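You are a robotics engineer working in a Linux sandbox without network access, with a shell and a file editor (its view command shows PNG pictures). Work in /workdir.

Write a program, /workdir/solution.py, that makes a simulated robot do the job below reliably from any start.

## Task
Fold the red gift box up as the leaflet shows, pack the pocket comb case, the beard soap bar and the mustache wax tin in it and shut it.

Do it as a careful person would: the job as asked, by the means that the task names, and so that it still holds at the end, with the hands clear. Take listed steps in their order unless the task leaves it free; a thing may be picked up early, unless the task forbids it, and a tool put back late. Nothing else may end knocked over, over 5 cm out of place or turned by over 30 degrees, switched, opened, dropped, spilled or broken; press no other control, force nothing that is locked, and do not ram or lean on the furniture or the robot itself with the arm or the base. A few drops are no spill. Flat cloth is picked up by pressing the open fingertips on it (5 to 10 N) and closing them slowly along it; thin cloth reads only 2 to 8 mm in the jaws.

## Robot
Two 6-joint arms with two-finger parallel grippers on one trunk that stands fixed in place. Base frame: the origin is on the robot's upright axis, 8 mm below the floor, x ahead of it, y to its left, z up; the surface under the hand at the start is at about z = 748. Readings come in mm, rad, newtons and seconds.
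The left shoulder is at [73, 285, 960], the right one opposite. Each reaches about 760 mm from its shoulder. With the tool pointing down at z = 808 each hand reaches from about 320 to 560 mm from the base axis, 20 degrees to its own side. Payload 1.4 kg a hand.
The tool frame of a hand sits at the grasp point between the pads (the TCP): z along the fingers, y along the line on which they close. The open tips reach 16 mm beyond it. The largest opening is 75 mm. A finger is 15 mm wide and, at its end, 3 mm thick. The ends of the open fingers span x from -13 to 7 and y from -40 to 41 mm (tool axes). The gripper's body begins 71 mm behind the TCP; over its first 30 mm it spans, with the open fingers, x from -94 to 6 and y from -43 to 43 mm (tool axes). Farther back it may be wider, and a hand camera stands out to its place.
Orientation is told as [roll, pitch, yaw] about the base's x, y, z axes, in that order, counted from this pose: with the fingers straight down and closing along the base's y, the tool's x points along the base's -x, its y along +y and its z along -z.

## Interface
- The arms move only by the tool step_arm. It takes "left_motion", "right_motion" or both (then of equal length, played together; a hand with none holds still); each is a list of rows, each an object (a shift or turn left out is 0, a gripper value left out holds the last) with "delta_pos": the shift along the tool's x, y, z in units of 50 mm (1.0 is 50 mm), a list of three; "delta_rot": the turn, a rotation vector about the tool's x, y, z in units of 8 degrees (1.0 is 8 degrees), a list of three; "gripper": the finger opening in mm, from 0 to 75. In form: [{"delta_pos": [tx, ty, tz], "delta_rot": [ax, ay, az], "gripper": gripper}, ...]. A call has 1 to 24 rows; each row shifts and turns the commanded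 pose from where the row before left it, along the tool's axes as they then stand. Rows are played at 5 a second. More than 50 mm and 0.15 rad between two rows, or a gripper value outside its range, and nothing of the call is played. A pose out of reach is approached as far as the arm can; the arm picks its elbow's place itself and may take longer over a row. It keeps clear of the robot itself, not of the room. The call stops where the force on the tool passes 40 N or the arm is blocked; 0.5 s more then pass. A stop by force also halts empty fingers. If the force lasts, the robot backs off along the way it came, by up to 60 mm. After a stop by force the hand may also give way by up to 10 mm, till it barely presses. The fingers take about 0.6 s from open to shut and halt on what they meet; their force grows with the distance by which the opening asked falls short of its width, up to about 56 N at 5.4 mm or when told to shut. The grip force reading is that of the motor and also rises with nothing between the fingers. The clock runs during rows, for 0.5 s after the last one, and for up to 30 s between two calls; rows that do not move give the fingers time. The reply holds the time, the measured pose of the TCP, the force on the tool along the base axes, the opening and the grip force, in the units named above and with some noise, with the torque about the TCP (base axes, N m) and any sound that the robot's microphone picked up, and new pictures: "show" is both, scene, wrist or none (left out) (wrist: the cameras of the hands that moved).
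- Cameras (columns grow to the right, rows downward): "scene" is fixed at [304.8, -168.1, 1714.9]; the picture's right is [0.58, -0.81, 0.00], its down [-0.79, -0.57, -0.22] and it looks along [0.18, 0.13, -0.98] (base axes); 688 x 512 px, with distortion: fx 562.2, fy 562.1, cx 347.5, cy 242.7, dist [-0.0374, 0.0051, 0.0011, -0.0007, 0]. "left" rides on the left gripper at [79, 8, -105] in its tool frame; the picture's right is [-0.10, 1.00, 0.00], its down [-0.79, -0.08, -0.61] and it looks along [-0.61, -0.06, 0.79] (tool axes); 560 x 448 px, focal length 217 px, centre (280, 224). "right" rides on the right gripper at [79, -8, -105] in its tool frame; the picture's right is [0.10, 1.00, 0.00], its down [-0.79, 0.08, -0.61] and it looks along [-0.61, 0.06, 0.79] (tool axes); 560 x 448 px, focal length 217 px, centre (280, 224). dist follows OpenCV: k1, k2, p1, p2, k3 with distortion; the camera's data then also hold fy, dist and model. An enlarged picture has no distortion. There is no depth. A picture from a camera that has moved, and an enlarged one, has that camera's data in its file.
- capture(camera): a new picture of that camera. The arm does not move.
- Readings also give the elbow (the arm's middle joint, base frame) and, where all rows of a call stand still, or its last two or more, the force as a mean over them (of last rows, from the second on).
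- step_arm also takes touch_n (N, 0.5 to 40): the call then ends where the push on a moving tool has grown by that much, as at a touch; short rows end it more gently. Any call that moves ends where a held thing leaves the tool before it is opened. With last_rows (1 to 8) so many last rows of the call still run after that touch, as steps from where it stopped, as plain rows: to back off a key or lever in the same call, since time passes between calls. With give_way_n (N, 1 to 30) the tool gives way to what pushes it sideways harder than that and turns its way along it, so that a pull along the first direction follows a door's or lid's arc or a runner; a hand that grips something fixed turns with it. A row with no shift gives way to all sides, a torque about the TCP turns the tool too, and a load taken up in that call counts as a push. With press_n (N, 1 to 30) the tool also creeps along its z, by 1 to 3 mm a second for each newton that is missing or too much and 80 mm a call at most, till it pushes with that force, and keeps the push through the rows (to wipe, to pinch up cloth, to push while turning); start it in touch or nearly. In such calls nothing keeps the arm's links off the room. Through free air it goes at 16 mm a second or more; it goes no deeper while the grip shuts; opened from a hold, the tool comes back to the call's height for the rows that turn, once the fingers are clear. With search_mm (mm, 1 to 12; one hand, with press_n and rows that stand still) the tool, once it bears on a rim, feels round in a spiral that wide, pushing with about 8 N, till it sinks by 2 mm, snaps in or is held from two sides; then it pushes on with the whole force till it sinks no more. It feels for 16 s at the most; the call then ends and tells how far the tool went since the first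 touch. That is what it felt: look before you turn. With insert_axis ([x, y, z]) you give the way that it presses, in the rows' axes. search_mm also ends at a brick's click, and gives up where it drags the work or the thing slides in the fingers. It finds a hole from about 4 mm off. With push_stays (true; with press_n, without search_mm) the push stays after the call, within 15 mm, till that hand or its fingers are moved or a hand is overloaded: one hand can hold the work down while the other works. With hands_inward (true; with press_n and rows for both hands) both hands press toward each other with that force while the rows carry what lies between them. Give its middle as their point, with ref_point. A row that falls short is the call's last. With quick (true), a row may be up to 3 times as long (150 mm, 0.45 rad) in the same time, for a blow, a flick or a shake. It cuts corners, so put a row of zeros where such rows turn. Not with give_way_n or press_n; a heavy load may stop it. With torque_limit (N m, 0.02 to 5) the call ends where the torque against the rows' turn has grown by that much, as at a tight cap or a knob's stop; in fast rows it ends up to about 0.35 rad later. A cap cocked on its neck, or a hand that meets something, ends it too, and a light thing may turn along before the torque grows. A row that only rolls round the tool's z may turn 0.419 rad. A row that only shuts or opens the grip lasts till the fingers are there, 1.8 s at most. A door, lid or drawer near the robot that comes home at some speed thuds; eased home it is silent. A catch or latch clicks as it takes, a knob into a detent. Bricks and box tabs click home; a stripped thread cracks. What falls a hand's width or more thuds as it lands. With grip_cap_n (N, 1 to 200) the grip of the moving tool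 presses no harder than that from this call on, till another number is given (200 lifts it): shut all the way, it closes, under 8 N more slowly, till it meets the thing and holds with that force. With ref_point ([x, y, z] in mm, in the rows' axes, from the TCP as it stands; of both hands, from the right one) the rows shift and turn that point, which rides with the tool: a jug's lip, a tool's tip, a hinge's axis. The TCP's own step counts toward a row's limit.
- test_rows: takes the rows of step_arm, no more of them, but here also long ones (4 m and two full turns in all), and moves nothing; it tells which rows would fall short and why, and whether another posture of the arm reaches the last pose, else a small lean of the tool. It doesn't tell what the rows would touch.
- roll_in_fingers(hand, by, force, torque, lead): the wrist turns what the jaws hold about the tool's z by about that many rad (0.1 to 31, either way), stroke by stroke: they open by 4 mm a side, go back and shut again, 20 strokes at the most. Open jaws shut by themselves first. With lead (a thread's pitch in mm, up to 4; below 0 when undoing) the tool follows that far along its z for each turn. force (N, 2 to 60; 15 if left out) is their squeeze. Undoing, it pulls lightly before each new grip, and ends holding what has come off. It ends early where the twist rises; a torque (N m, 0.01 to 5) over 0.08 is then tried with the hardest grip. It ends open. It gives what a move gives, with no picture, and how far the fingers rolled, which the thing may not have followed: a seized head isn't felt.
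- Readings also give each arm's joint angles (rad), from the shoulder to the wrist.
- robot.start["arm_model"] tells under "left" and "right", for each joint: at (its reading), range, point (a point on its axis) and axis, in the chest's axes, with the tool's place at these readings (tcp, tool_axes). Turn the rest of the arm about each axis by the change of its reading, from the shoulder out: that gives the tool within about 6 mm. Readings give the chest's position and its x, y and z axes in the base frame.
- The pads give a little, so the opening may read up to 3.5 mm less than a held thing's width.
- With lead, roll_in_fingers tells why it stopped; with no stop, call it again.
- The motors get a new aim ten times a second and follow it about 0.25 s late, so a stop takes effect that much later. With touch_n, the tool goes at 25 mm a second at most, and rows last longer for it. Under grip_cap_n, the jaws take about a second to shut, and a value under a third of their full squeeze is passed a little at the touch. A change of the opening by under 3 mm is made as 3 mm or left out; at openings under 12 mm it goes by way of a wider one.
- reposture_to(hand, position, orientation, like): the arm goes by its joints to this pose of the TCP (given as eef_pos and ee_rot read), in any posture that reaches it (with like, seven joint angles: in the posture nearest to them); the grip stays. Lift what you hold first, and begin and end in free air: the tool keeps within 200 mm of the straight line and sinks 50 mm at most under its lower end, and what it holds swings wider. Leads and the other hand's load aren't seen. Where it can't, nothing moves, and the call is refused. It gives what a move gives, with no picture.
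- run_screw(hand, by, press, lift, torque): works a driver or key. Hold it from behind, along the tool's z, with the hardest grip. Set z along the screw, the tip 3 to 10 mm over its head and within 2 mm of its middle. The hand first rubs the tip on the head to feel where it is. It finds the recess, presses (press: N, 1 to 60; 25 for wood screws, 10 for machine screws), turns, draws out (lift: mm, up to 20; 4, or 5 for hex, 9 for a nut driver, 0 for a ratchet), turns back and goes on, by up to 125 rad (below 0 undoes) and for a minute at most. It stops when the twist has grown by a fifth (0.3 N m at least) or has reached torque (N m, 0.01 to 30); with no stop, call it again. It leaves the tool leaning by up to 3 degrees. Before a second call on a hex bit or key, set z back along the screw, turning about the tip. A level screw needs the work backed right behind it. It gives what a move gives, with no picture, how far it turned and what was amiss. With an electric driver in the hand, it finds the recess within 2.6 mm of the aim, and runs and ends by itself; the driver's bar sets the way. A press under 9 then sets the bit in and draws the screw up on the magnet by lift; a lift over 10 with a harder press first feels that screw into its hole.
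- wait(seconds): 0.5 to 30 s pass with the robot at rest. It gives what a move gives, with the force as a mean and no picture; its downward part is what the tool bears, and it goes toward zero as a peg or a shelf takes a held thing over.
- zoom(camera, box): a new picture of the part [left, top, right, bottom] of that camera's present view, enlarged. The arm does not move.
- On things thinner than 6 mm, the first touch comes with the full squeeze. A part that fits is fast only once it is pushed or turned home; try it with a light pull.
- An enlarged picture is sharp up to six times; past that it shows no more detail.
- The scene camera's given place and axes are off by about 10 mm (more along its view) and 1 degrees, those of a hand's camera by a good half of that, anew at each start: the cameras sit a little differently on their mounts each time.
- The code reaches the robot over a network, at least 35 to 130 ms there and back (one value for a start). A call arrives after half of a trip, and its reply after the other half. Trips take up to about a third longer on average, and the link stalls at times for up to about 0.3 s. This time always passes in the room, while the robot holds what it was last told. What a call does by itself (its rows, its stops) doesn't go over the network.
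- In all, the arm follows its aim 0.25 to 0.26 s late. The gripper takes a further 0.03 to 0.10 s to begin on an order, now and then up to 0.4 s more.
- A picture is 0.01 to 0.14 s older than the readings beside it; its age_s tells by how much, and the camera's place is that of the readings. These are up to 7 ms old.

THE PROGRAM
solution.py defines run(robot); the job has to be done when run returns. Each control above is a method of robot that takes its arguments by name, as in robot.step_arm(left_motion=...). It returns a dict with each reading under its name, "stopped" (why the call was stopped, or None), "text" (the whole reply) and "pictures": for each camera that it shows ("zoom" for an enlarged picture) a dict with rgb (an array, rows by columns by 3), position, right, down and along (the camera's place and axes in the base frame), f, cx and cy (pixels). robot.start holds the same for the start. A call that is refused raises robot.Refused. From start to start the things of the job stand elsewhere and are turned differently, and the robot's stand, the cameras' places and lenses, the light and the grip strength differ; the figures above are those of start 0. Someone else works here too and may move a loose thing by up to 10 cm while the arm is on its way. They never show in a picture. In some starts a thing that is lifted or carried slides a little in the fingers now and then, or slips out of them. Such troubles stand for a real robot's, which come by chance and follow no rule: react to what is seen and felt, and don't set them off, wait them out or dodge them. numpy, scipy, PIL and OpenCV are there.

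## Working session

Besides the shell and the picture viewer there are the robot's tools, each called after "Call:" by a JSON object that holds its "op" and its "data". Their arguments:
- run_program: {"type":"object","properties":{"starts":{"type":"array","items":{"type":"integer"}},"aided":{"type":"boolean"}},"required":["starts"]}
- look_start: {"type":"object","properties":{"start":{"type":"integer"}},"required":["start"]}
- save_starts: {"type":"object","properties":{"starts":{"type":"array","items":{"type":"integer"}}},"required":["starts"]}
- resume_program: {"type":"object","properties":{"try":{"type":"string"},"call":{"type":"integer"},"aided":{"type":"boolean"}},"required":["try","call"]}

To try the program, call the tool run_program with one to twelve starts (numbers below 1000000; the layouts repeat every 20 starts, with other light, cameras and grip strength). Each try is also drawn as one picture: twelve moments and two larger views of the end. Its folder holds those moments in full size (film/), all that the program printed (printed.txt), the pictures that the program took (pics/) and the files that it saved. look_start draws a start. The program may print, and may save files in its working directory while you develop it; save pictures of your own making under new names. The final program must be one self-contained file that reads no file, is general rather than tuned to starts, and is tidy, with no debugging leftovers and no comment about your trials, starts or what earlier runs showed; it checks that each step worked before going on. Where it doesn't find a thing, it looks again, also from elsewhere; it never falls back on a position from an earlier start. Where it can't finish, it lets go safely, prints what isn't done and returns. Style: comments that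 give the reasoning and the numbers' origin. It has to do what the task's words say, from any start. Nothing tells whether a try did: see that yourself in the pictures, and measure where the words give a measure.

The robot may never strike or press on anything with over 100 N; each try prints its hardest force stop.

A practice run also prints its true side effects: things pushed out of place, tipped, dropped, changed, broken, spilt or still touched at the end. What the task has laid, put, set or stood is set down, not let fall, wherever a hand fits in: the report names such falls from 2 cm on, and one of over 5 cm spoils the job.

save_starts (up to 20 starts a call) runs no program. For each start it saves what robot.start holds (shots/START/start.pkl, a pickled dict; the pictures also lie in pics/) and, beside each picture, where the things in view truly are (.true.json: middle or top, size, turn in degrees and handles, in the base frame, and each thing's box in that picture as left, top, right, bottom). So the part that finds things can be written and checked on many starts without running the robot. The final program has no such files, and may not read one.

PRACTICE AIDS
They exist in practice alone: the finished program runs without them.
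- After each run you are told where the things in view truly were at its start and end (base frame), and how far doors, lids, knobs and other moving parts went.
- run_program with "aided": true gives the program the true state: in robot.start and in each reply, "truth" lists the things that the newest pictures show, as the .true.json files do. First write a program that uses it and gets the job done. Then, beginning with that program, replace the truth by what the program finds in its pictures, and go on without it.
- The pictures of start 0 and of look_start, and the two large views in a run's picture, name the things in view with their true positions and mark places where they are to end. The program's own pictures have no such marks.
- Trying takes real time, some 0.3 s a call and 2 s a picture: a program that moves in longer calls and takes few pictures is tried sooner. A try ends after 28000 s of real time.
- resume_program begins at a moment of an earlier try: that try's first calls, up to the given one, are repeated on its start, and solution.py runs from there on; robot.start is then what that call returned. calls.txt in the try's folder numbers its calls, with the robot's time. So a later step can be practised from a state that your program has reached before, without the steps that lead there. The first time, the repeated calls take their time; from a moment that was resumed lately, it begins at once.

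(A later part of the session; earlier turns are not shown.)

```bash
cd /workdir/src; cat p5_bench.py p7_pack.py
```

```text
# ---------------------------------------------------------------------------- moving and looking

class Bench(Rig):
    """The robot at its table: motions in the box's frame, and what the cameras tell of the box."""

    # (fingertip, facing) for the calibration: four high views, then the postures used in folding.
    SURVEY = [((150, 0, 150), (270, 8, 0)), ((140, 20, 140), (330, 15)), ((150, -30, 140), (225, 15, 320)),
              ((140, 30, 130), (20, 20, 0)), ((150, 80, 75), (270, 22, 290)), ((110, 60, 75), (270, 60, 352)),
              ((120, 30, 70), (245, 60, 335)), ((90, 20, 65), (300, 45, 330)), ((90, -60, 60), (0, 25, 350)),
              ((90, 30, 60), (0, 45, 330)), ((170, 0, 60), (0, 42)), ((120, 30, 60), (0, 32, 300)),
              ((120, 20, 60), (270, 36, 290)), ((190, 10, 60), (270, 8, 320))]
    # From here a hand camera sees the whole box past the fingers, and the scene camera sees it too.
    LOOKOUT = aim((265, -70, 175), facing(345, 50), jaws=0)
    INWARD = aim((50, 110, 1010), facing(345))      # high above the trunk, from the base's origin

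    def __init__(self, robot):
        super().__init__(robot)
        self.cameras = robot.start['pictures']
        self.scene = self.cameras['scene']
        self.scene_fix = np.eye(4)      # corrects the given pose of the scene camera
        self.box = level(385, 0, 740, -90)      # nominal, until the blank has been found
        self.folds = {crease(side, name): 0. for side in HANDS for name in PANELS if name != 'base'}
        self.locked = set()             # the creases that cannot move any more
        self.leaflet = self.table = None
        self.folding = False            # from then on the box stays square before the robot
        self.way_out = {}               # of the hand that holds the box

    def world(self, hand, target, frame=None):
        frame = (self.box if frame is None else frame) @ MIRROR[hand]
        return Aim(frame @ target.pose @ SWAP_FINGERS[hand], frame[:3, :3] @ target.force, target.jaws)

    def own(self, hand, T, jaws=None):
        """A pose of the fingertips in the base frame, as an aim of that hand."""
        return Aim(inv(self.box @ MIRROR[hand]) @ T @ SWAP_FINGERS[hand], np.zeros(3), jaws)

    def here(self, hand):
        arm = self.arms[hand]
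        return self.own(hand, arm.tip(arm.goal.q))

    def stray(self, hand):
        """How far the fingertips have stopped from their goal, in that hand's half of the box frame."""
        return self.arms[hand].error() @ (self.box @ MIRROR[hand])[:3, :3]

    def go(self, hand, *aims, other=(), step=25, turn=.12, exact=False, **options):
        """Move along straight lines, at step mm and turn rad a row; the other hand may move too.
        exact is for motions that end in free air, where the hand can be made to arrive."""
        plans = {hand: aims, OTHER[hand]: other} if other else {hand: aims}
        before = {h: self.arms[h].q for h in plans}
        self.play({h: self.arms[h].line([self.world(h, a) for a in plans[h]], step, turn) for h in plans}, **options)
        if exact:
            free = [h for h in plans if not self.arms[h].goal.force.any()]
            for h in free:
                self.arms[h].learn(before[h])
            self.settle(free)

    def swing(self, targets, frame=None, **options):
        self.play({hand: self.arms[hand].arc(self.world(hand, target, frame).pose, target.jaws)
                   for hand, target in targets.items()}, **options)

    @staticmethod
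    def gate(target):
        """Beside the box and above the things, where the hand has room to turn."""
        u, v, z = target.pose[:3, 3]
        return beside(target, max(225 - u, 15), min(0, 20 - v / 2), max(105 - z, 10))

    def enter(self, hand, target):
        self.swing({hand: self.gate(target)})
        self.go(hand, beside(target))

    def leave(self, hand):
        here = self.here(hand)
        path = [here] + self.way_out.pop(hand, [])
        self.go(hand, *path, self.gate(path[-1]))

    def withdraw(self):
        """Both hands to the lookouts.  The holder goes last, or a bent flap would fling the box away."""
        nominal = level(385, 0, self.box[2, 3], -90)
        for hand in sorted(HANDS, key=lambda h: h in self.way_out):
            u, _, z = self.here(hand).pose[:3, 3]
            if self.folding and (u < 220 or z < 100):
                self.leave(hand)
            elif z < 70:
                self.go(hand, beside(self.here(hand), z=75 - z))
        self.swing(dict.fromkeys(HANDS, self.LOOKOUT), nominal, grip_cap_n=200)

    def park(self):
        """Both hands high up beside their shoulders, out of the scene camera's view of the table."""
        self.swing(dict.fromkeys(HANDS, aim((470, 0, 0), facing(270), jaws=0)), level(215, 0, 985, -90))

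    def scene_view(self, point=None, radius=None):
        """An enlarged picture by the scene camera round a point, or of all that it sees.
        The camera may stand beside the robot; the arm on that side then swings inward for the picture."""
        height, width = self.scene['rgb'].shape[:2]
        window, camera = [0, 0, width, height], self.scene_fix @ camera_pose(self.scene)
        grid = np.array([(x, y, 0) for x in np.linspace(-1, 1, 7) for y in np.linspace(-1, 1, 7)])
        spots = (450, 0, self.box[2, 3]) + grid * (200, 400, 0)
        if point is not None:
            window, spots = self.window(self.scene, camera, point, radius), point + grid * radius / 2
        arm = self.arms['left' if camera[1, 3] > 0 else 'right']
        inward = self.world(arm.hand, self.INWARD, level(0, 0, 0, -90)).pose
        path = [arm.goal]
        if arm.hides(arm.q, camera, spots) > arm.hides(arm.solve(inward), camera, spots) + .15:
            path += arm.arc(inward, None)
            self.play({arm.hand: path})
        picture = self.call('zoom', camera='scene', box=window)['pictures']['zoom']
        if path[1:]:
            self.play({arm.hand: path[::-1]})
        return View(picture, self.scene_fix @ camera_pose(picture))

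    def hand_view(self, hand, point, radius):
        arm = self.arms[hand]
        window = self.window(self.cameras[hand], arm.tip() @ arm.mount, point, radius)
        picture = self.call('zoom', camera=hand, box=window)['pictures']['zoom']
        fix = arm.tip() @ arm.mount @ inv(arm.reading @ TIP @ arm.nominal_mount)
        return View(picture, fix @ camera_pose(picture))

    def scout(self, hand, aside, ahead, camera):
        """All that a hand camera sees from high above the table, with the camera at that azimuth."""
        self.swing({hand: aim((aside, ahead, 245), facing(camera), jaws=75)}, level(290, 0, self.box[2, 3], -90))
        return self.hand_view(hand, self.box[:3, 3], np.inf)

    @staticmethod
    def window(picture, T, point, radius):
        size = np.array(picture['rgb'].shape[1::-1])
        x, y, z = apply(inv(T), point)
        z = max(z, 1)
        half = size * min(.5, picture['f'] * radius / z / size[1])
        centre = np.clip(picture['f'] * np.array([x, y]) / z + (picture['cx'], picture['cy']), half, size - half)
        return [int(n) for n in (*(centre - half), *(centre + half))]

    def find_blank(self):
        """Locate the flat blank.  It lies level, which corrects the scene camera's tilt as well."""
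        for _ in range(3):
            guess = spot_blank(self.scene_view(), self.box[2, 3])
            if guess is not None:
                view = self.scene_view(apply(guess, (0, 60, 0)), 265)
                camera = view.T
                if locate_camera(view, guess) is not None:
                    return camera @ inv(view.T) @ guess
            self.withdraw()
            self.park()
        raise Failure('the flat box cannot be found')

    def calibrate(self):
        self.park()
        for attempt in range(3):
            seen = self.find_blank()
            self.box = level(*seen[:3, 3], yaw_of(seen))
            self.scene_fix = self.box @ inv(seen) @ self.scene_fix
            frame = level(360, .6 * apply(self.box, (0, 50, 0))[1] + 20 * attempt, self.box[2, 3], -90)
            fits = [Calibration(arm, self.box) for arm in self.arms.values()]
            for number, (point, posture) in enumerate(self.SURVEY):
                before = {hand: arm.q for hand, arm in self.arms.items()}
                self.swing(dict.fromkeys(HANDS, aim(point, facing(*posture), jaws=75)), frame)
                for hand, arm in self.arms.items():
                    arm.learn(before[hand])
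                pictures = self.play(dict.fromkeys(HANDS, []), show='wrist')['pictures']
                for fit in fits:
                    fit.add(pictures[fit.arm.hand])
                    if number == 3:     # a first estimate, before the hands go low
                        fit.rough([40, 40, 30, 30, 20, 20, 14, 10, 7, 5, 3, 2, 2])
            for fit in fits:
                fit.rough([10, 7, 5, 3, 2, 2])
            agreed = all([fit.fine() for fit in fits])
            self.park()
            if agreed and apart(self.find_blank(), self.box)[0] < 8:    # nobody has moved the blank
                break
        else:
            raise Failure('the arms cannot be calibrated')
        # So far all is in the scene camera's frame; the shoulders know better where the robot is.
        centring = shift(*np.mean([a.chain.points[0] - apply(a.base, a.chain.points[0]) for a in self.arms.values()], 0))
        self.box, self.scene_fix = centring @ self.box, centring @ self.scene_fix
        for arm in self.arms.values():
            arm.base = centring @ arm.base
        self.leaflet = find_leaflet(self.scene_view(), self.box)
        self.table = find_table([self.scout(hand, 350, 0, 350) for hand in HANDS], self.box)

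    def inspect(self, expected):
        """Measure the box's pose and folds from the lookouts; expected holds the folds that should have changed."""
        middle = apply(self.box, (0, 60 if expected.get('back', self.folds['back']) < 60 else 0, 40))
        for radius in 240, 340:
            views = [self.scene_view(middle, radius)] + [self.hand_view(h, middle + (0, 0, 40), radius) for h in HANDS]
            measurement = Measurement(views, self.box)
            if radius > 240:
                measurement.search(self.folds)
            box, folds, share = measurement.fit(self.folds, expected, self.locked)
            if share > .55:
                self.box, self.folds = box, folds
                return
        raise Failure('the box cannot be made out any more')

    def find(self, name):
        """Where a thing lies now, by the scene camera or else by a hand camera from several places."""
        z = self.box[2, 3]
        self.park()
        for guess in spot_thing(self.scene_view(), name, z):
            if (place := fit_thing(self.scene_view(guess[:3, 3], 110), name, guess)) is not None:
                return place
        for hand in sorted(HANDS, key=lambda h: h != THINGS[name].hand):
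            for outlook in (400, 0, 270), (280, 0, 350), (300, 120, 290), (130, 0, 270):
                for guess in spot_thing(self.scout(hand, *outlook), name, z):
                    if (place := fit_thing(self.hand_view(hand, guess[:3, 3], 130), name, guess)) is not None:
                        return place
            self.park()
        raise Failure(f'the {name} cannot be found')


# ---------------------------------------------------------------------------- carrying

def hand_corners(jaws):
    """The corners of a hand, from its fingertips: fingers, body, camera and wrist."""
    return np.array([(x, side * y, z) for side in (-1, 1) for x, y, z in (
        (7, jaws / 2 + 3, 0), (-90, jaws / 2 + 29, -73), (7, jaws / 2 + 29, -73), (-93, 43, -108),
        (102, 21, -115), (102, 21, -143), (-84, 40, -200))])


class Packer(Folder):
    """Sliding the blank about, and picking up and setting down the three things."""

    def edges(self):
        """Points along the edges of all panels as they are folded now, in the box frame."""
        return Measurement.place(sheet_poses(self.folds), EDGE_SHEET, EDGE)

    def course(self, goal, most_travel=np.inf, most_turn=180):
        """Poses of the box on its way toward the goal; it gives way to the leaflet."""
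        pivot = np.array([0, 49., 0])       # the middle of the smallest circle round the blank
        turn = np.clip(yaw_of(inv(self.box) @ goal), -most_turn, most_turn)
        start = apply(self.box, pivot)
        travel = apply(goal, pivot) - start
        travel = unit(travel) * min(norm(travel), most_travel)
        course, edges = [self.box], self.edges()
        for part in np.linspace(0, 1, 7)[1:]:
            T = level(*(start + part * travel), yaw_of(self.box) + part * turn) @ shift(*-pivot)
            while leaflet_room(self.leaflet, apply(T, edges)) < 6:
                T = shift(-2, 0, 0) @ T
            course.append(T)
        return course

    def drag(self, goal):
        """One stroke of sliding and turning the box toward the goal, with both hands pressing on it."""
        course, plans = self.course(goal, 140, 40), {}
        if self.folding:
            for hand in HANDS:
                self.hold_any_side(hand)
                plans[hand] = [self.own(hand, self.world(hand, self.here(hand), T).pose) for T in course]
        else:
            spots = np.array([(u, v, 4) for u in range(-190, 191, 10) for v in range(-100, 270, 10)
                              if within(OUTLINE, (u, v)) > 16 and (v < 110 or abs(u) < 50)])
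            tracks = np.stack([apply(T, spots) for T in course], 1)
            overhang = [min(within(self.table, point) for point in track[::3]) < 12 for track in tracks]
            middle = apply(course[3], (0, 49, 0))
            for hand, side in zip(HANDS, (1, -1)):
                handy = (np.clip(middle[0], 340, 400), middle[1] + 160 * side, middle[2])
                track = tracks[np.where(overhang, np.inf, (norm(tracks - handy, axis=2) ** 2).sum(1)).argmin()]
                R = self.world(hand, aim((0, 0, 0), facing(340, 20, 350)), level(0, 0, 0, -90)).pose[:3, :3]
                plans[hand] = [self.own(hand, pose(R, point), 0) for point in track]
            self.swing({hand: beside(plans[hand][0], z=45) for hand in HANDS})
            self.go('left', beside(plans['left'][0], z=6), other=[beside(plans['right'][0], z=6)], step=12, exact=True)
        self.go('left', *self.rubbing(plans['left'], 8, .5), other=self.rubbing(plans['right'], 8, .5), step=40)
        self.box = course[-1]
        self.go('left', beside(self.here('left'), z=25), other=[beside(self.here('right'), z=25)], step=10)

    @staticmethod
    def rubbing(track, force, friction):
        """Press down, follow the track in short rows while leaning against the table's friction, and let up."""
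        down = np.array([0., 0, -force])
        aims = [track[0]._replace(force=down)] * 2
        for a, b in zip(track, track[1:]):
            pull = friction * force * unit((b.pose - a.pose)[:3, 3])
            aims += [Aim(between(a.pose, b.pose, part), down + pull, None) for part in (1 / 3, 2 / 3, 1)]
        return aims + [aims[-1]] * 2 + [track[-1]._replace(force=down), track[-1]]

    def comfort(self, hand, T, jaws=70):
        """Degrees left to the nearest joint limit at T and above it; below 0 where the hand cannot go."""
        arm, joints, edges = self.arms[hand], [], self.edges()
        card, faces = apply(self.box, edges[edges[:, 2] > 12]), ConvexHull(hand_corners(jaws)).equations
        for place in T, shift(0, 0, 70) @ T:
            corners = apply(place, hand_corners(jaws))
            near_trunk = (corners[:, 0] < 182) & (corners[:, 2] < 885)
            in_card = (apply(inv(place), card) @ faces[:, :3].T + faces[:, 3] < 3).all(1)
            beyond_table = np.abs(corners[:, 1]) > 590      # there may be a wall
            if near_trunk.any() or in_card.any() or beyond_table.any() or leaflet_room(self.leaflet, corners) < 15:
                return -1
            try:
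                joints.append(arm.solve(place))
            except Trouble:
                return -1
        if np.abs(joints[0] - joints[1]).max() > .6:        # the wrist would have to flip over on the way
            return -1
        return np.degrees(np.abs(np.array(joints)[..., None] - arm.chain.limits).min())

    def plan_grip(self, name, place):
        """The fingertips' pose in the thing's frame, or None.  The jaws close across its width, and the
        hand leans toward its camera by an angle that will also suit inside the box."""
        thing, options = THINGS[name], []
        for turn in range(0, 360, 30 if thing.round else 180):
            for rank, lean in enumerate(thing.leans):
                grip = pose(facing(turn, lean), (0, 0, 4 + 6 * cos_sin(lean)[1]))
                margin = self.comfort(thing.hand, place @ grip)
                if margin > 5:
                    options.append((min(margin, 20) - 4 * rank, grip))
        return max(options, key=lambda option: option[0])[1] if options else None

    def shut(self, hand, force):
        """Close the jaws gently, for as long as they still move."""
        arm = self.arms[hand]
        for _ in range(6):
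            width = arm.width
            self.play({hand: [arm.goal._replace(jaws=0)] * 4}, grip_cap_n=force)
            if width - arm.width < 1:
                return

    def pick(self, name):
        """Grip a thing.  Gives its pose and the pose of the fingertips in its frame."""
        thing = THINGS[name]
        hand, place = thing.hand, self.places[name]
        for _ in range(4):
            grip = self.plan_grip(name, place)
            if grip is None:
                self.fetch(name, place)
                raise Trouble(f'the {name} had to be drawn within reach')
            over = self.own(hand, place @ grip, min(75, thing.size[1] + 26))
            self.swing({hand: beside(over, z=70)}, grip_cap_n=200)
            self.go(hand, beside(over, z=32), exact=True)
            before, place = place, fit_thing(self.hand_view(hand, place[:3, 3], 130), name, place)
            if place is None:
                raise Trouble(f'the {name} is no longer where it was')
            if alike(before, place, 12, .2):
                break
            self.go(hand, beside(over, z=70))       # it has been moved meanwhile
        else:
            raise Trouble(f'the {name} does not stay put')
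        at = self.own(hand, place @ grip)
        self.go(hand, beside(at, z=22), beside(at, z=8), step=8, exact=True)
        self.go(hand, at, step=2)
        self.shut(hand, 12)
        self.check_grip(name)
        self.carrying = name, at
        return place, grip

    def check_grip(self, name):
        if abs(self.arms[THINGS[name].hand].width - THINGS[name].size[1]) > 5:
            raise Trouble(f'the {name} is not in the jaws')

    def let_go(self, name, target, spare):
        """Lower the held thing the last bit, and open the jaws once it rests."""
        hand = THINGS[name].hand
        self.check_grip(name)
        self.go(hand, *[target._replace(force=np.array([0., 0, -2]))] * 2, step=2)
        self.carrying = None
        self.go(hand, *[target._replace(jaws=self.arms[hand].width + spare)] * 4, grip_cap_n=200)
        self.go(hand, beside(target, z=28), step=10)

    def put_back(self):
        """Return the thing that is still held to where it was picked up."""
        (name, at), self.carrying = self.carrying, None
        hand = THINGS[name].hand
        self.check_grip(name)
        here = self.here(hand)
        if apart(here.pose, at.pose)[0] > 10:
            self.go(hand, beside(here, z=max(0, 85 - here.pose[2, 3])), step=10)
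            self.swing({hand: beside(at, z=78)})
            self.go(hand, beside(at, z=10), step=10, exact=True)
        self.let_go(name, at, 15)

    def fetch(self, name, place):
        """Slide a thing that cannot be gripped where it lies toward an easier place, under a fingertip."""
        hand, top = THINGS[name].hand, apply(place, (0, 0, THINGS[name].size[2] + 1))
        side = 1 if hand == 'left' else -1
        end = top + 90 * unit((400, side * 380, top[2]) - top)
        postures = [facing(camera, lean, toward) for camera in range(0, 360, 30)
                    for lean, toward in ((0, 0), (20, 0), (20, 180), (35, 180), (50, 180), (20, 90 * side), (35, 60 * side))]
        R = max(postures, key=lambda R: min(20, *(self.comfort(hand, pose(R, point), 0) for point in (top, end))))
        track = [self.own(hand, pose(R, point), 0) for point in np.linspace(top, end, 5)]
        self.swing({hand: beside(track[0], z=60)})
        self.go(hand, beside(track[0], z=6), step=12, exact=True)
        self.go(hand, *self.rubbing(track, 4, .4), beside(track[-1], z=50))

    def in_the_way(self, name, place):
        """Whether a thing lies on the blank, or where the blank and the hands will sweep the table."""
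        outline = apply(place, thing_outline(name))
        return np.abs(outline[:, 1]).min() < 305 or any(
            within(OUTLINE, point) > -25 for T in self.course(level(335, 0, self.box[2, 3], -90))
            for point in apply(inv(T), outline))

    def put_aside(self, name):
        """Set a thing down on bare table at its hand's side, carrying it no higher than it must go."""
        hand, side = THINGS[name].hand, 1 if THINGS[name].hand == 'left' else -1
        others = np.vstack([apply(self.places[n], thing_outline(n)) for n in THINGS if n != name])
        place, grip = self.pick(name)
        options = [level(x, side * y, self.box[2, 3], yaw_of(place) + turn) for x in range(300, 530, 20)
                   for y in range(340, 500, 20) for turn in range(-90, 91, 30)]
        options.sort(key=lambda T: norm(T[:2, 3] - (420, side * 340)) + .5 * apart(T, place)[0] + 10 * apart(T, place)[1])
        for goal in options:
            outline = apply(goal, thing_outline(name))
            if (norm(outline[:, None] - others, axis=2).min() > 40 and side * (goal - place)[1, 3] > 8
                    and not self.in_the_way(name, shift(0, -12 * side, 0) @ goal)
                    and min(within(self.table, point) for point in outline) > 10
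                    and self.comfort(hand, goal @ grip) > 8):
                break
        else:
            raise Trouble(f'there is no room for the {name}')
        target = self.own(hand, goal @ grip)
        self.go(hand, beside(self.here(hand), z=36), beside(target, z=36), step=15)
        self.go(hand, beside(target, z=10), step=10, exact=True)
        self.let_go(name, target, 15)
        self.go(hand, beside(target, z=70))

    def pack(self, name):
        """Set a thing down in the box, tilted toward the robot so that the hand clears the open lid."""
        thing = THINGS[name]
        hand, (_, grip) = thing.hand, self.pick(name)
        grip = pose(rz(-yaw_of(grip))) @ grip       # the thing is the same either way round
        target = Aim(thing.berth @ grip, np.zeros(3), None)
        self.go(hand, beside(self.here(hand), z=60), step=15)
        self.swing({hand: beside(target, 190, -40, 78)})
        # The way in slants, so that the wrist cannot come down on the lid's edge.
        way_in = [beside(target, 0, -30, 78), beside(target, 0, -8, 70), beside(target, z=45)]
        self.go(hand, *way_in[:2], exact=True)
        self.go(hand, way_in[2], beside(target, z=24), step=10, exact=True)
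        self.go(hand, beside(target, z=10), step=5)
        self.let_go(name, target, 8)
        if name == 'comb case':
            # The open hand does not fit beside the front wall, so the comb is shoved there from the middle.
            self.go(hand, *[self.dipped(14, 15, 32)] * 4, self.dipped(14, 28, 30), self.dipped(14, 28, 10), step=8, exact=True)
            self.go(hand, self.dipped(14, -7, 10), step=4, exact=True)
            self.go(hand, self.dipped(14, 2, 10), self.dipped(14, 4, 40), step=5)
        self.go(hand, self.here(hand)._replace(jaws=0), *way_in[::-1])

    @staticmethod
    def dipped(u, v, z):
        """Shut fingers inside the box, leaning away from the lid."""
        return aim((u, v, z), rx(np.interp(v, (-28, 0, 28), (4, 12, 21))) @ facing(0, 4), jaws=0)

    def in_box(self, name):
        """A thing's pose in its hand's half of the box frame."""
        return inv(self.box @ MIRROR[THINGS[name].hand]) @ self.places[name]

    def crowding(self, name):
        """How far (u, v) a packed thing has to move to let the lid's flaps down along the front and the sides."""
        outline = apply(self.in_box(name), thing_outline(name))
        return np.array([max(-74 - outline[:, 0].min(), 0) + min(74 - outline[:, 0].max(), 0),
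                         max(-50 - outline[:, 1].min(), 0), 0])

    def ease_inward(self, name):
        """No finger fits between a thing and the wall beside it, so it is slid off under a fingertip."""
        hand, way = THINGS[name].hand, unit(self.crowding(name))
        top = apply(self.in_box(name), (0, 0, THINGS[name].size[2] + 3))
        track = [self.dipped(*(top + distance * way)) for distance in (5, 10, 15)]
        self.hold_wall(OTHER[hand], 12, v=-42, u=73, rock=18)
        over = beside(track[0], 0, -8, 70)
        self.enter(hand, beside(over, v=-20))
        self.go(hand, over, beside(track[0], z=6), step=12, exact=True)
        self.go(hand, *self.rubbing(track, 4, .4), over, beside(over, v=-20))
```

```bash
cd /workdir/src; cat p6_fold.py
```

```text
# ---------------------------------------------------------------------------- folding

class Folder(Bench):
    """The single folds.  Each begins with both hands clear; `hand` folds and the other one holds."""

    def angle(self, hand, name):
        return self.folds[crease(hand, name)]

    def hold_flat(self, hand, point, R, force, jaws=0, clear=(0, 0, 28)):
        """Press card that lies on the table.  The hand lands gently before it bears down."""
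        spot = aim((*point, 3), R, jaws=jaws)
        self.enter(hand, beside(spot, *clear))
        self.way_out[hand] = [beside(spot, *clear)]
        self.go(hand, beside(spot, z=25), beside(spot, z=7), step=12, exact=True)
        self.bear_down(hand, spot, force)
        return spot._replace(force=np.array([0., 0, -force]))

    def hold_side(self, hand, force):
        """Two spread fingertips on the flat side flap keep the box from turning."""
        self.hold_flat(hand, (178, 0), facing(0, 35), force, 70, clear=(20, -8, 30))

    def hold_middle(self, hand):
        return self.hold_flat(hand, (28, 0), facing(0, 42), 20, 52)

    def hold_base(self, hand):
        return self.hold_flat(hand, (36, -7), facing(9, 28, 342), 12, clear=(26, -7, 72))

    def hold_wall(self, hand, force, v=-10, u=70, rock=20):
        """Lay the shut fingers across the top of a finished side wall."""
        spot = aim((u, v, 60), abreast(72, rock), jaws=0)
        if self.here(hand).pose[0, 3] > 200:
            self.enter(hand, beside(spot, 40, 0, 30))
        self.go(hand, beside(spot, 40, 0, 30), beside(spot, z=8), exact=True)
        self.way_out[hand] = [beside(spot, z=10), beside(spot, 60, -15 - v / 2, 24)]
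        self.bear_down(hand, spot, force)

    def hold_any_side(self, hand):
        if self.angle(hand, 'outer') > 60:
            self.hold_wall(hand, 10)
        else:
            self.hold_side(hand, 12)

    def bear_down(self, hand, spot, force):
        self.go(hand, *[spot._replace(force=np.array([0, 0, -3.]))] * 3, step=3)
        if self.stray(hand)[2] < -7:
            raise Trouble('the holding hand has missed the box')
        self.go(hand, spot._replace(force=np.array([0., 0, -force])))

    def pop(self, hand, holder, edge, radius, start, top, duck=0):
        """Lift a flap off the table.  Nothing gets under flat card, so a pad is pushed against its
        cut edge and carries it up by friction, on an arc about the crease.  The very tip may lose
        the edge, but leaves it a little higher each time, till a stroke has a lasting hold.
        duck: how much farther the hand rocks toward the robot on its way, to pass the lid's wing."""
        # Rocking the hand puts the pad's corner lowest; near the trunk, the hand camera has less room for that.
        rock = np.interp(self.box[0, 3] + edge[1], (294, 312), (3, 11))

        def pad(out, up, push=0, down=0):
            R = abreast(6, rock + np.interp(-out, (3, 13), (0, duck)), -4)
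            return aim((edge[0] + out, edge[1], up), R, (-push, 0, -down), 50, (6, -25, 0))

        def brace(push):    # the holder leans against the push, so that its soft joints stay put
            return holder._replace(force=holder.force - (.7 * push, 0, 0))

        def stroke(push, angles, seconds):
            self.go(hand, pad(4, 6), step=15, exact=True)
            # Land 3 mm outside the edge and slide in; the table's friction takes 2.4 N of the push.
            self.go(hand, pad(3, 0, 0, 1), pad(3, 0, 0, 2.5), *[pad(3, 0, 0, 4)] * 2, *[pad(0, 0, 6.4, 4)] * 2,
                    pad(0, 0, push, 4), other=[holder] * 7 + [brace(4)] * 3 + [brace(push)], step=2)
            arc = [cos_sin(angle) for angle in angles]
            self.go(hand, *[pad(radius * (c - 1), radius * s, push * c, .8 * push * s) for c, s in arc], step=11)
            self.wait(seconds)
            held = self.stray(hand)[0] > -6     # without the edge, the pushing hand overshoots
            c, s = arc[-1]
            self.go(hand, pad(radius * (c - 1), .8 * radius * s), pad(10, .7 * radius * s), pad(10, 25), other=[holder])
            return held

        self.enter(hand, pad(8, 40))
        for _ in range(4):
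            if start > 12 or stroke(6, (10, 20, 40), 3):
                break
        stroke(4, range(20, top + 1, 20), 7)
        self.go(hand, beside(pad(12, 60), 15))

    def pop_ear(self, hand, wall):
        """A long wall is too stiff to be lifted by friction, so its ear is bent up to serve as a handle."""
        edge = 137.4, {'back': 76, 'front': -80}[wall]
        self.pop(hand, self.hold_middle(OTHER[hand]), edge, 51.4, self.angle(hand, wall + '_ear'), 60)

    def raise_wall(self, hand, wall):
        """Swing a long wall up by that handle, far enough for a finger to get behind it."""
        self.hold_middle(OTHER[hand])
        ear, away = wall + '_ear', {'back': 1, 'front': -1}[wall]
        start, bent = max(0, self.angle(hand, wall)), max(35, self.angle(hand, ear))
        top, force = {'back': (84, 5.5), 'front': (76, 3)}[wall]        # the back wall carries the lid

        def grip(angle, ear_angle=60, out=28, jaws=None, lift=0):
            # The hand turns only half as far as the wall; the ear pivots between the pads.
            on_ear = aim((86 + out, away * 94, 1), abreast(90, 0, away * angle / 2 + 6), spot=(0, 0, -12)).pose
            return Aim(panel(ear, **{wall: angle, ear: ear_angle}) @ on_ear, lift * hinge(wall, angle)[:3, 2], jaws)

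        self.enter(hand, grip(start, bent, 82, 26))
        self.go(hand, grip(start, bent, 68), exact=True)
        self.go(hand, grip(start, bent + 12, 34, 20), step=8, exact=True)
        self.go(hand, *[grip(start, bent + 12, jaws=0)] * 9, grip_cap_n=12)
        self.go(hand, grip(start), *[grip(angle, lift=force) for angle in np.linspace(start, top, 9)], step=8)
        self.wait(8)
        self.go(hand, grip(top - 10), grip(top - 20), *[grip(top - 20, jaws=24)] * 3, grip(top - 24, out=70), step=10)

    def flatten_ear(self, hand, wall):
        """Undo the handle, or it would prop the wall up.  Close to the wall's crease, which is as easily undone."""
        self.hold_side(OTHER[hand], 12)
        ear, away = wall + '_ear', {'back': 1, 'front': -1}[wall]
        start = self.angle(hand, ear) + 15

        def finger(angle):
            T = panel(ear, **{wall: self.angle(hand, wall), ear: angle})
            return aim(apply(T, (124, away * 76, 4)), facing(0, 15, 0), jaws=0, spot=(3, 0, 0))

        self.enter(hand, beside(finger(start), z=50))
        self.go(hand, finger(start), step=12, exact=True)
        self.go(hand, *map(finger, np.linspace(start, -4, 6)), step=5)
        self.wait(4)
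        self.go(hand, finger(20), beside(finger(20), z=50))

    def stand_back(self, hand, top=156, force=7):
        """From behind, push the back wall over until its ears bear on the card below."""
        self.hold_side(OTHER[hand], 22)
        start = min(self.angle(hand, 'back'), 70)

        def finger(angle, push=0, rock=0):
            c, s = cos_sin(angle)
            # Below the lid, or its crease would give.  Till the wall is upright the finger's thick part
            # does the pushing, and it has to pass under the wing, so the tip stays lower still.
            height = max(23, 49 * s - 4 * c - np.interp(angle, (95, 120), (11, 0)))
            R = abreast(np.interp(angle, (95, 125, 150), (69, 50, 40)), rock)
            return aim((71, 56 + 49 * c + 4 * s, height), R, (0, -push * s, push * c), 0, (3, 0, 0))

        self.enter(hand, aim((185, 100, 45), abreast(55, 8), jaws=0))
        self.go(hand, beside(finger(start), 78, 10), beside(finger(start), 0, 10))
        self.go(hand, *[finger(a, np.interp(a, (60, top - 18, top), (1, 2, force)))
                        for a in np.linspace(start, top, 15)], step=12)
        self.wait(10)
        back = [finger(a, rock=np.interp(a, (80, 130), (-14, 0))) for a in np.linspace(top - 11, 83, 5)]
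        self.go(hand, *back, beside(back[-1], 85), aim((230, 45, 110), abreast(60, 10)), step=15)

    def stand_front(self, hand, top=156, force=7):
        self.hold_side(OTHER[hand], 22)
        start, flip = min(self.angle(hand, 'front'), 70), np.diag([1., -1, 1])
        R = rz(270) @ flip @ abreast(15, 32) @ flip

        def finger(angle, push=0, gap=0):
            (c, s), (c_low, s_low) = cos_sin(angle), cos_sin(max(angle, 70))
            # The tip hangs 12 mm past the wall's edge.
            point = (62, -56 - 57.4 * c + 12 * c_low - 4 * s_low - gap, 57.4 * s - 12 * s_low - 4 * c_low)
            return aim(point, R, (0, push * s, push * c), 0)

        self.enter(hand, beside(finger(start, gap=22), z=38))
        self.go(hand, finger(start, gap=22), finger(start, gap=10), step=15, exact=True)
        self.go(hand, *[finger(a, np.interp(a, (top - 18, top), (2.5, force)))
                        for a in np.linspace(start + 2, top, 13)], step=8)
        self.wait(10)
        self.go(hand, *map(finger, np.linspace(top, 80, 6)[1:]), aim((80, -90, 100), R), step=10)

    def fold_back_ear(self, hand):
        """One stroke near the ear's end, ever lower on it, so that the wall is not levered open."""
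        self.hold_side(OTHER[hand], 15)
        start, top = min(self.angle(hand, 'back_ear') - 5, 40), 158
        wall = min(self.angle(hand, 'back'), 90)
        postures = np.array([(265, 55, 355), (258, 56, 346), (244, 58, 333), (220, 58, 315)])

        def finger(angle, gap=0, push=1, farthest=None):
            point = [np.interp(farthest or angle, (0, 90, top), track) for track in ((125, 128, 130), (77, 74, 68))]
            R = facing(*[np.interp(angle, (-22, 40, 95, top), column) for column in postures.T])
            return against('back_ear', dict(back=wall, back_ear=angle), point, R, gap, push)

        self.enter(hand, beside(finger(start, 9), 45, 0, 20))
        self.go(hand, beside(finger(start, 9), 30), finger(start, 9), step=12, exact=True)
        self.go(hand, *map(finger, np.linspace(start, 90, 7)[1:]), step=10)
        self.go(hand, *map(finger, np.linspace(90, top, 5)[1:]), step=10)
        self.wait(7)
        rest = sprung_back(top)
        off = finger(rest, 12, 0, top)
        self.go(hand, *[finger(top + part * (rest - top), 2 * part, 0, top) for part in (.25, .5, .75, 1)],
                off, beside(off, 60, 0, 20), step=10)

    def fold_front_ear(self, hand):
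        """Shut fingers start the ear; then they open, and the second one backs the wall meanwhile."""
        self.hold_side(OTHER[hand], 15)
        start, top = 40 if self.angle(hand, 'front_ear') > 45 else -20, 156

        def touch(angle, R, gap, push):
            point = np.interp(angle, (0, top), (126, 129)), np.interp(angle, (0, top), (-72, -68))
            return against('front_ear', dict(front=92, front_ear=angle), point, R, gap,
                           push * np.interp(angle, (100, 140), (1, .3)), FINGER * (1, -1, 1))

        def shut(angle, gap=0):
            R = facing(np.interp(angle, (40, 95), (349, 354)), 45, np.interp(angle, (-22, 95), (330, 340)))
            return touch(angle, R, gap, 1)

        def spread(angle, gap=0):
            camera = np.interp(angle, (40, 90), (352, 360))
            one = touch(angle, facing(camera, 44, camera + np.interp(angle, (100, 125), (0, 3))), gap, 1)
            to_wall = one.pose[1, 3] + 57 + np.interp(angle, (100, 130), (5, 0))
            jaws = 50 if angle < 100 else min(50, to_wall)
            return Aim(one.pose @ shift(0, jaws / 2, 0), one.force, jaws)

        self.enter(hand, beside(shut(start, 9), 45, 0, 25))
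        self.go(hand, beside(shut(start, 9), 30, 0, 3), shut(start, 9), step=12, exact=True)
        self.go(hand, *map(shut, np.linspace(start, 95, 7)[1:]), step=10)
        self.go(hand, shut(75, 3), shut(55, 3), shut(42, 8), *[spread(42, 8)] * 3, step=10)
        self.go(hand, *map(spread, (60, 80, 100)), step=10)
        self.go(hand, *map(spread, np.linspace(100, top, 7)[1:]), step=4)
        self.wait(7)
        rest = sprung_back(top)
        off = spread(rest, 12)
        self.go(hand, *[spread(top + part * (rest - top), 2 * part) for part in (.25, .5, .75, 1)],
                off, beside(off, 60, 0, 20), step=6)

    def pop_side(self, hand):
        self.pop(hand, self.hold_base(OTHER[hand]), (206.8, -13), 58, self.side_lift(hand), 80, duck=21)

    def side_bend(self, hand):
        """The ridge's two creases lie too close together for the cameras to tell them apart."""
        return self.angle(hand, 'top') + self.angle(hand, 'inner')

    def side_lift(self, hand):
        return self.angle(hand, 'outer') + self.side_bend(hand)

    def raise_side(self, hand):
        """The back of the inner finger pushes the raised end inward until the outer wall stands."""
        self.hold_base(OTHER[hand])
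        jaws = 70

        def finger(outer, top, inner, push=0, gap=0):
            T, total = panel('inner', outer=outer, top=top, inner=inner), outer + top + inner
            if total < 80:      # on the cut edge, 12 mm above the tip; later the tip on the face
                point, spot = apply(T, (206.8, -5, 0)), (0, jaws / 2 + 5, -12)
            else:
                point, spot = apply(T, (195, -5, -2)), (0, jaws / 2 + 1.5, -1)
            return aim(point + (gap, 0, 0), abreast(np.interp(total, (32, 100, 140), (8, 25, 35)), 33),
                       push * T[:3, 2], jaws, spot)

        self.enter(hand, beside(finger(0, 8, 24, gap=20), z=25))
        self.go(hand, finger(0, 8, 24, gap=10), step=12, exact=True)
        shapes = [(0, 8, 24), (0, 12, 33), (0, 15, 45)] + [(outer, 18, 52) for outer in (8, 20, 35, 50, 65, 78, 87)]
        self.go(hand, *[finger(*shape, push=1.5) for shape in shapes], step=8)
        self.wait(6)
        self.go(hand, finger(75, 14, 42), finger(60, 10, 32), finger(50, 8, 28, gap=8), finger(45, 8, 28, gap=25), step=10)

    def crease_ridge(self, hand):
        """The side wall has two creases 5 mm apart.  The stiffer one gives only when the ridge is
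        pressed hard from above, and without it the tabs cannot reach their slots."""
        def finger(outer, top, inner, inward=0, down=0, gap=0):
            point = apply(panel('inner', outer=outer, top=top, inner=inner), (175, -10, -1))
            return aim(point + (gap, 0, 0), abreast(76, 10), (-inward, 0, -down), 0, (3, -2, 0))

        bent = np.clip(self.side_bend(hand) - 15, 33, 70)
        self.enter(hand, finger(44, 8, bent, gap=25))
        self.go(hand, finger(44, 8, bent, gap=10), exact=True)
        self.go(hand, *[finger(outer, 8, bent, .6) for outer in (44, 60, 70, 80, 88)], step=6)
        self.go(hand, finger(90, 15, max(bent, 50), 1.5, 1.5), finger(90, 20, 70, 1.5, 3), step=4)
        for force in (10, 15, 20, 25):
            if self.stray(hand)[2] < -18:
                raise Trouble('the finger has slipped off the ridge')
            self.go(hand, *[finger(90, 20, 70, 3, force)] * 2, step=4)
        self.wait(6)
        self.go(hand, finger(90, 20, 70, 1, 2), *[finger(outer, 20, 40) for outer in (88, 70, 50)],
                finger(50, 20, 30, gap=20), step=6)

    def roll_side(self, hand):
        """Pinch the inner wall down over the ears, then draw it down until its tabs click home."""
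        def rear(outer, gap=0, push=0):     # the lower fingertip on the outer wall, the upper one over the flap's end
            point = apply(panel('outer', outer=outer), (130, -8, 0)) + (gap, 0, 0)
            R = abreast(np.interp(outer, (50, 90), (55, 45)), np.interp(outer, (50, 90), (24, 30)))
            return aim(point, R, (-push, 0, 0), 74, (4, -37, 0))

        def pinch(top, inner, down_inside, up_outside):
            a = apply(panel('inner', outer=89, top=top, inner=inner), (151 + down_inside, -5, 0))
            b = apply(panel('outer', outer=89), (88.3 + up_outside, -5, 0))
            R = abreast(np.degrees(np.arctan2(a[2] - b[2], b[0] - a[0])), 33)
            return aim((a + b) / 2, R, (-1, 0, -.7), min(75, norm(b - a)), (4, 0, 0))

        self.enter(hand, beside(rear(46, 35), z=35))
        self.go(hand, rear(46, 5), step=15, exact=True)
        try:
            self.go(hand, *[rear(outer, push=1) for outer in (50, 60, 70, 80, 89)], step=6)
            for shape in (54, 16, 34, 38), (55, 40, 40, 34), (68, 48, 40, 32), (80, 56, 40, 28), (86, 62, 42, 22):
                self.go(hand, *[pinch(*shape)] * 3, step=3, turn=.05)
                if self.arms[hand].width > pinch(*shape).jaws + 10:
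                    raise Trouble('the flap stands edgewise in the jaws')
            self.go(hand, astride(19, 0, 30), astride(18, -4, 25), step=3, turn=.05)
            for width in 20, 15, 10:        # the tabs scrape over the base here, so the grip is capped
                self.go(hand, *[astride(18, -4, width)] * 3, step=2, turn=.05, grip_cap_n=18)
            self.go(hand, *[astride(18, -4, 6, 0)] * 4, *[astride(18, 0, 6, 0)] * 2)
            self.draw_down(hand)
        finally:
            # Out by the way in: a wall that has not latched springs open and would hang in rising jaws.
            self.go(hand, astride(34, 20, 74), *map(rear, (88, 70, 46)), beside(rear(46, 35), z=35), step=10, grip_cap_n=200)

    def draw_down(self, hand):
        """A firm pinch carries the tabs past their slots; under a light one they drop in as the jaws slide down."""
        clicks = self.clicks
        for _ in range(3):
            self.go(hand, *[astride(18, 0, 6, 0)] * 8, grip_cap_n=3)
            for z in 12, 8:
                self.go(hand, *[astride(z, 0, 6, 0, 7)] * 4, step=.7)
            self.go(hand, astride(12, 0, 6, 0), *[astride(12, 0, 13)] * 3, astride(20, 0, 13), step=4)
            if self.clicks > clicks:
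                break
        self.go(hand, *[astride(18, 0, 50)] * 3, step=4)

    def seat_side(self, hand):
        """For a wall that stays rolled over but has not clicked: draw it down again, then press on its ridge."""
        over = beside(astride(80, 0, 36), 14)
        self.enter(hand, over)
        self.go(hand, beside(over, z=-60), step=10, exact=True)
        self.go(hand, astride(20, 0, 13), step=3)
        self.draw_down(hand)
        self.go(hand, beside(over, z=-55), over, self.gate(over), step=10, grip_cap_n=200)
        self.hold_wall(hand, 18)

    def latch_side(self, hand):
        self.hold_any_side(OTHER[hand])
        if self.angle(hand, 'outer') > 80:
            return self.seat_side(hand)
        if self.side_bend(hand) < 90:       # bent any farther, the flap would duck under the finger
            self.crease_ridge(hand)
        self.roll_side(hand)

    def fold_wing(self, hand):
        """The other hand steadies the upright lid by the tuck flap, which is still flat."""
        holder, start, top = OTHER[hand], min(self.angle(hand, 'wing'), 45), 153
        lid = dict(back=90, lid=0)

        def steady(u, z, jaws=None, down=0):
            return aim((u, 55, z), facing(0, 24), (0, 0, -down), jaws)

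        def finger(angle, gap=0):
            R = facing(np.interp(angle, (0, 155), (360, 348)), 50, np.interp(angle, (0, 155), (362, 330)))
            return against('wing', dict(lid, wing=angle), (119, 188), R, gap, 1)

        self.swing({holder: steady(150, 215, 50), hand: beside(finger(start, 15), 70, 0, 20)})
        self.go(holder, steady(70, 205), steady(10, 203), other=[finger(start, 12)], exact=True)
        self.way_out[holder] = [steady(10, 203, 40)] * 3 + [steady(70, 205), steady(150, 215)]
        self.go(holder, *[steady(10, 203, 0)] * 5, steady(10, 203, 0, 4))
        for angles in np.linspace(start, 50, 3), (70, 95), (115, 135, top):
            self.go(hand, *map(finger, angles), step=8)
        self.wait(7)
        rest = sprung_back(top)
        self.go(hand, *[finger(top + part * (rest - top), 2 * part) for part in (.25, .5, .75, 1)], finger(rest, 15), step=8)

    def fold_tuck(self, hand):
        """A push would bend the lid instead, so the nearly shut jaws twist the flap like a wrench.
        Once it is bent over, a finger can press it on from above."""
        self.hold_wall(OTHER[hand], 10, v=-30)
        top = 132

        def wrench(angle, up=10, jaws=4, lid=0):
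            R = abreast(90, 0, np.interp(angle, (20, 80), (65, 90)))
            return Aim(panel('tuck', back=90, lid=lid, tuck=angle - lid) @ pose(R, (0, 223.7 + up, 1)), np.zeros(3), jaws)

        def finger(angle, gap=0, down=2, farthest=None):
            R = rx(np.interp(farthest or angle, (60, 150), (5, 20))) @ facing(0, 25)
            return against('tuck', dict(back=90, tuck=angle), (0, 264.7), R, gap)._replace(force=np.array([0., 0, -down]))

        if self.angle(hand, 'tuck') < 40:
            self.swing({hand: beside(wrench(0, 75, 40), 140, -30)})
            self.go(hand, wrench(0, 68, 40), wrench(0, 10, 40), exact=True)
            self.go(hand, *[wrench(0)] * 3, *[wrench(a, lid=-a / 9) for a in (15, 30, 45, 60, 75, 86)])
            self.wait(7)
            self.go(hand, wrench(70, lid=-4), wrench(58), wrench(58, jaws=30), wrench(58, 75, 30),
                    beside(wrench(58, 75, 0), 0, 10, 25))
        else:
            self.enter(hand, finger(55, 25, 0))
        self.go(hand, finger(55, 25, 0), finger(55, 10, 0), exact=True)
        for angles in (55, 70, 85), (100, 115, top):
            self.go(hand, *map(finger, angles), step=8)
        self.wait(8)
        rest = sprung_back(top)
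        self.go(hand, *[finger(a, 0, 0, top) for a in np.linspace(top, rest, 5)[1:]], finger(rest, 25, 0, top), step=8)

    @staticmethod
    def on_lid(angle, gap=0, forward=0, down=0):
        R = rx(np.interp(angle, (0, 45, 90), (-6, 0, 5))) @ facing(0, np.interp(angle, (0, 60), (45, 30)))
        return against('lid', dict(back=90, lid=angle), (-5, 202), R, gap)._replace(force=np.array([0., -forward, -down]))

    def lower_lid(self, hand):
        """Bring the lid down until the tuck flap nearly meets the front wall; it springs back half way."""
        start = min(self.angle(hand, 'lid'), 30)
        self.hold_wall(OTHER[hand], 14, v=-42, u=73, rock=18)
        self.enter(hand, beside(self.on_lid(start, 8), z=50))
        self.go(hand, self.on_lid(start, 8), exact=True)
        self.go(hand, *[self.on_lid(a, 0, 2, 1) for a in np.linspace(start, 38, 4)], self.on_lid(50, 0, 1, 1), step=8)
        self.wait(6)
        self.go(hand, self.on_lid(40), self.on_lid(30), step=8)
        self.leave(OTHER[hand])     # it is in the wing's way; from here on the push is downward and holds the box
        self.go(hand, *[self.on_lid(a, down=1) for a in (42, 54, 65, 75, 83)], step=8)
        self.wait(8)
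        self.go(hand, *map(self.on_lid, (70, 60, 50)), self.on_lid(50, 30), step=8)

    def tuck_in(self, hand):
        """The flap's end passes inside the front wall only while it is bent by more than 103 degrees.
        One hand stands behind the box; the other pinches flap and lid and leads both down."""
        lid, tuck, steerer = self.angle(hand, 'lid'), self.angle(hand, 'tuck'), OTHER[hand]

        def stop(gap, z=20, push=0):
            return aim((-8, 67 + gap, z), rx(-10) @ facing(0, 36), (0, -push, 0), 0)

        def rear(lid):
            return apply(panel('lid', back=90, lid=lid), (5, 193.7, -4))

        def pinch(front, lid, push=0):      # the front fingertip at that (v, z), the rear one on the lid
            a, b = np.r_[5, front], rear(lid)
            R = rx(np.degrees(np.arctan2(b[2] - a[2], b[1] - a[1]))) @ facing(0, 38)
            return aim((a + b) / 2, R, (0, push, 0), min(75, norm(b - a)))

        def press(lid):     # the rear finger alone; the front one passes outside the wall
            return aim(rear(lid), rx(10) @ facing(0, 38), (0, 0, -1), 56, (0, -28, 0))

        on_flap = apply(panel('tuck', back=90, lid=lid, tuck=tuck), (5, 260, 0))[1:]
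        over = pinch(on_flap + (-6, 14), lid - 8)
        self.enter(hand, stop(12, 110))
        self.go(hand, stop(8, 40), stop(4), step=15, exact=True)
        self.enter(steerer, beside(over, 40, 0, 40))
        self.go(steerer, over, exact=True)
        self.go(hand, stop(0), step=3)
        # At first the lid ducks instead of the flap bending, so the front finger goes down before it goes in.
        # Past the right angle the push lifts the lid again, and the flap's end clears the wall.
        for v, z, angle, push in (-61, 85, 51, 0), (-50, 85, 51, 1), (-41, 86, 52, 2), (-43, 78, 61, 1.5), (-45, 69, 69, 1.5):
            self.go(steerer, pinch((v, z), angle, push), other=[stop(0, push=max(1, push))], step=2, turn=.05)
        self.go(steerer, press(74), other=[stop(0)], step=3, turn=.05)
        self.go(steerer, press(86), step=3)
        self.go(steerer, beside(press(86), z=60), other=[stop(10), stop(15, 108)])

    def press_lid(self, hand):
        self.enter(hand, self.on_lid(70, 25))
        self.go(hand, self.on_lid(72, 4), exact=True)
        self.go(hand, *[self.on_lid(a, down=force) for a, force in ((75, 1), (80, 2), (85, 3), (90, 3), (90, 6))], step=3)
        self.wait(8)
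        self.go(hand, self.on_lid(90), self.on_lid(90, 60), step=8)
```

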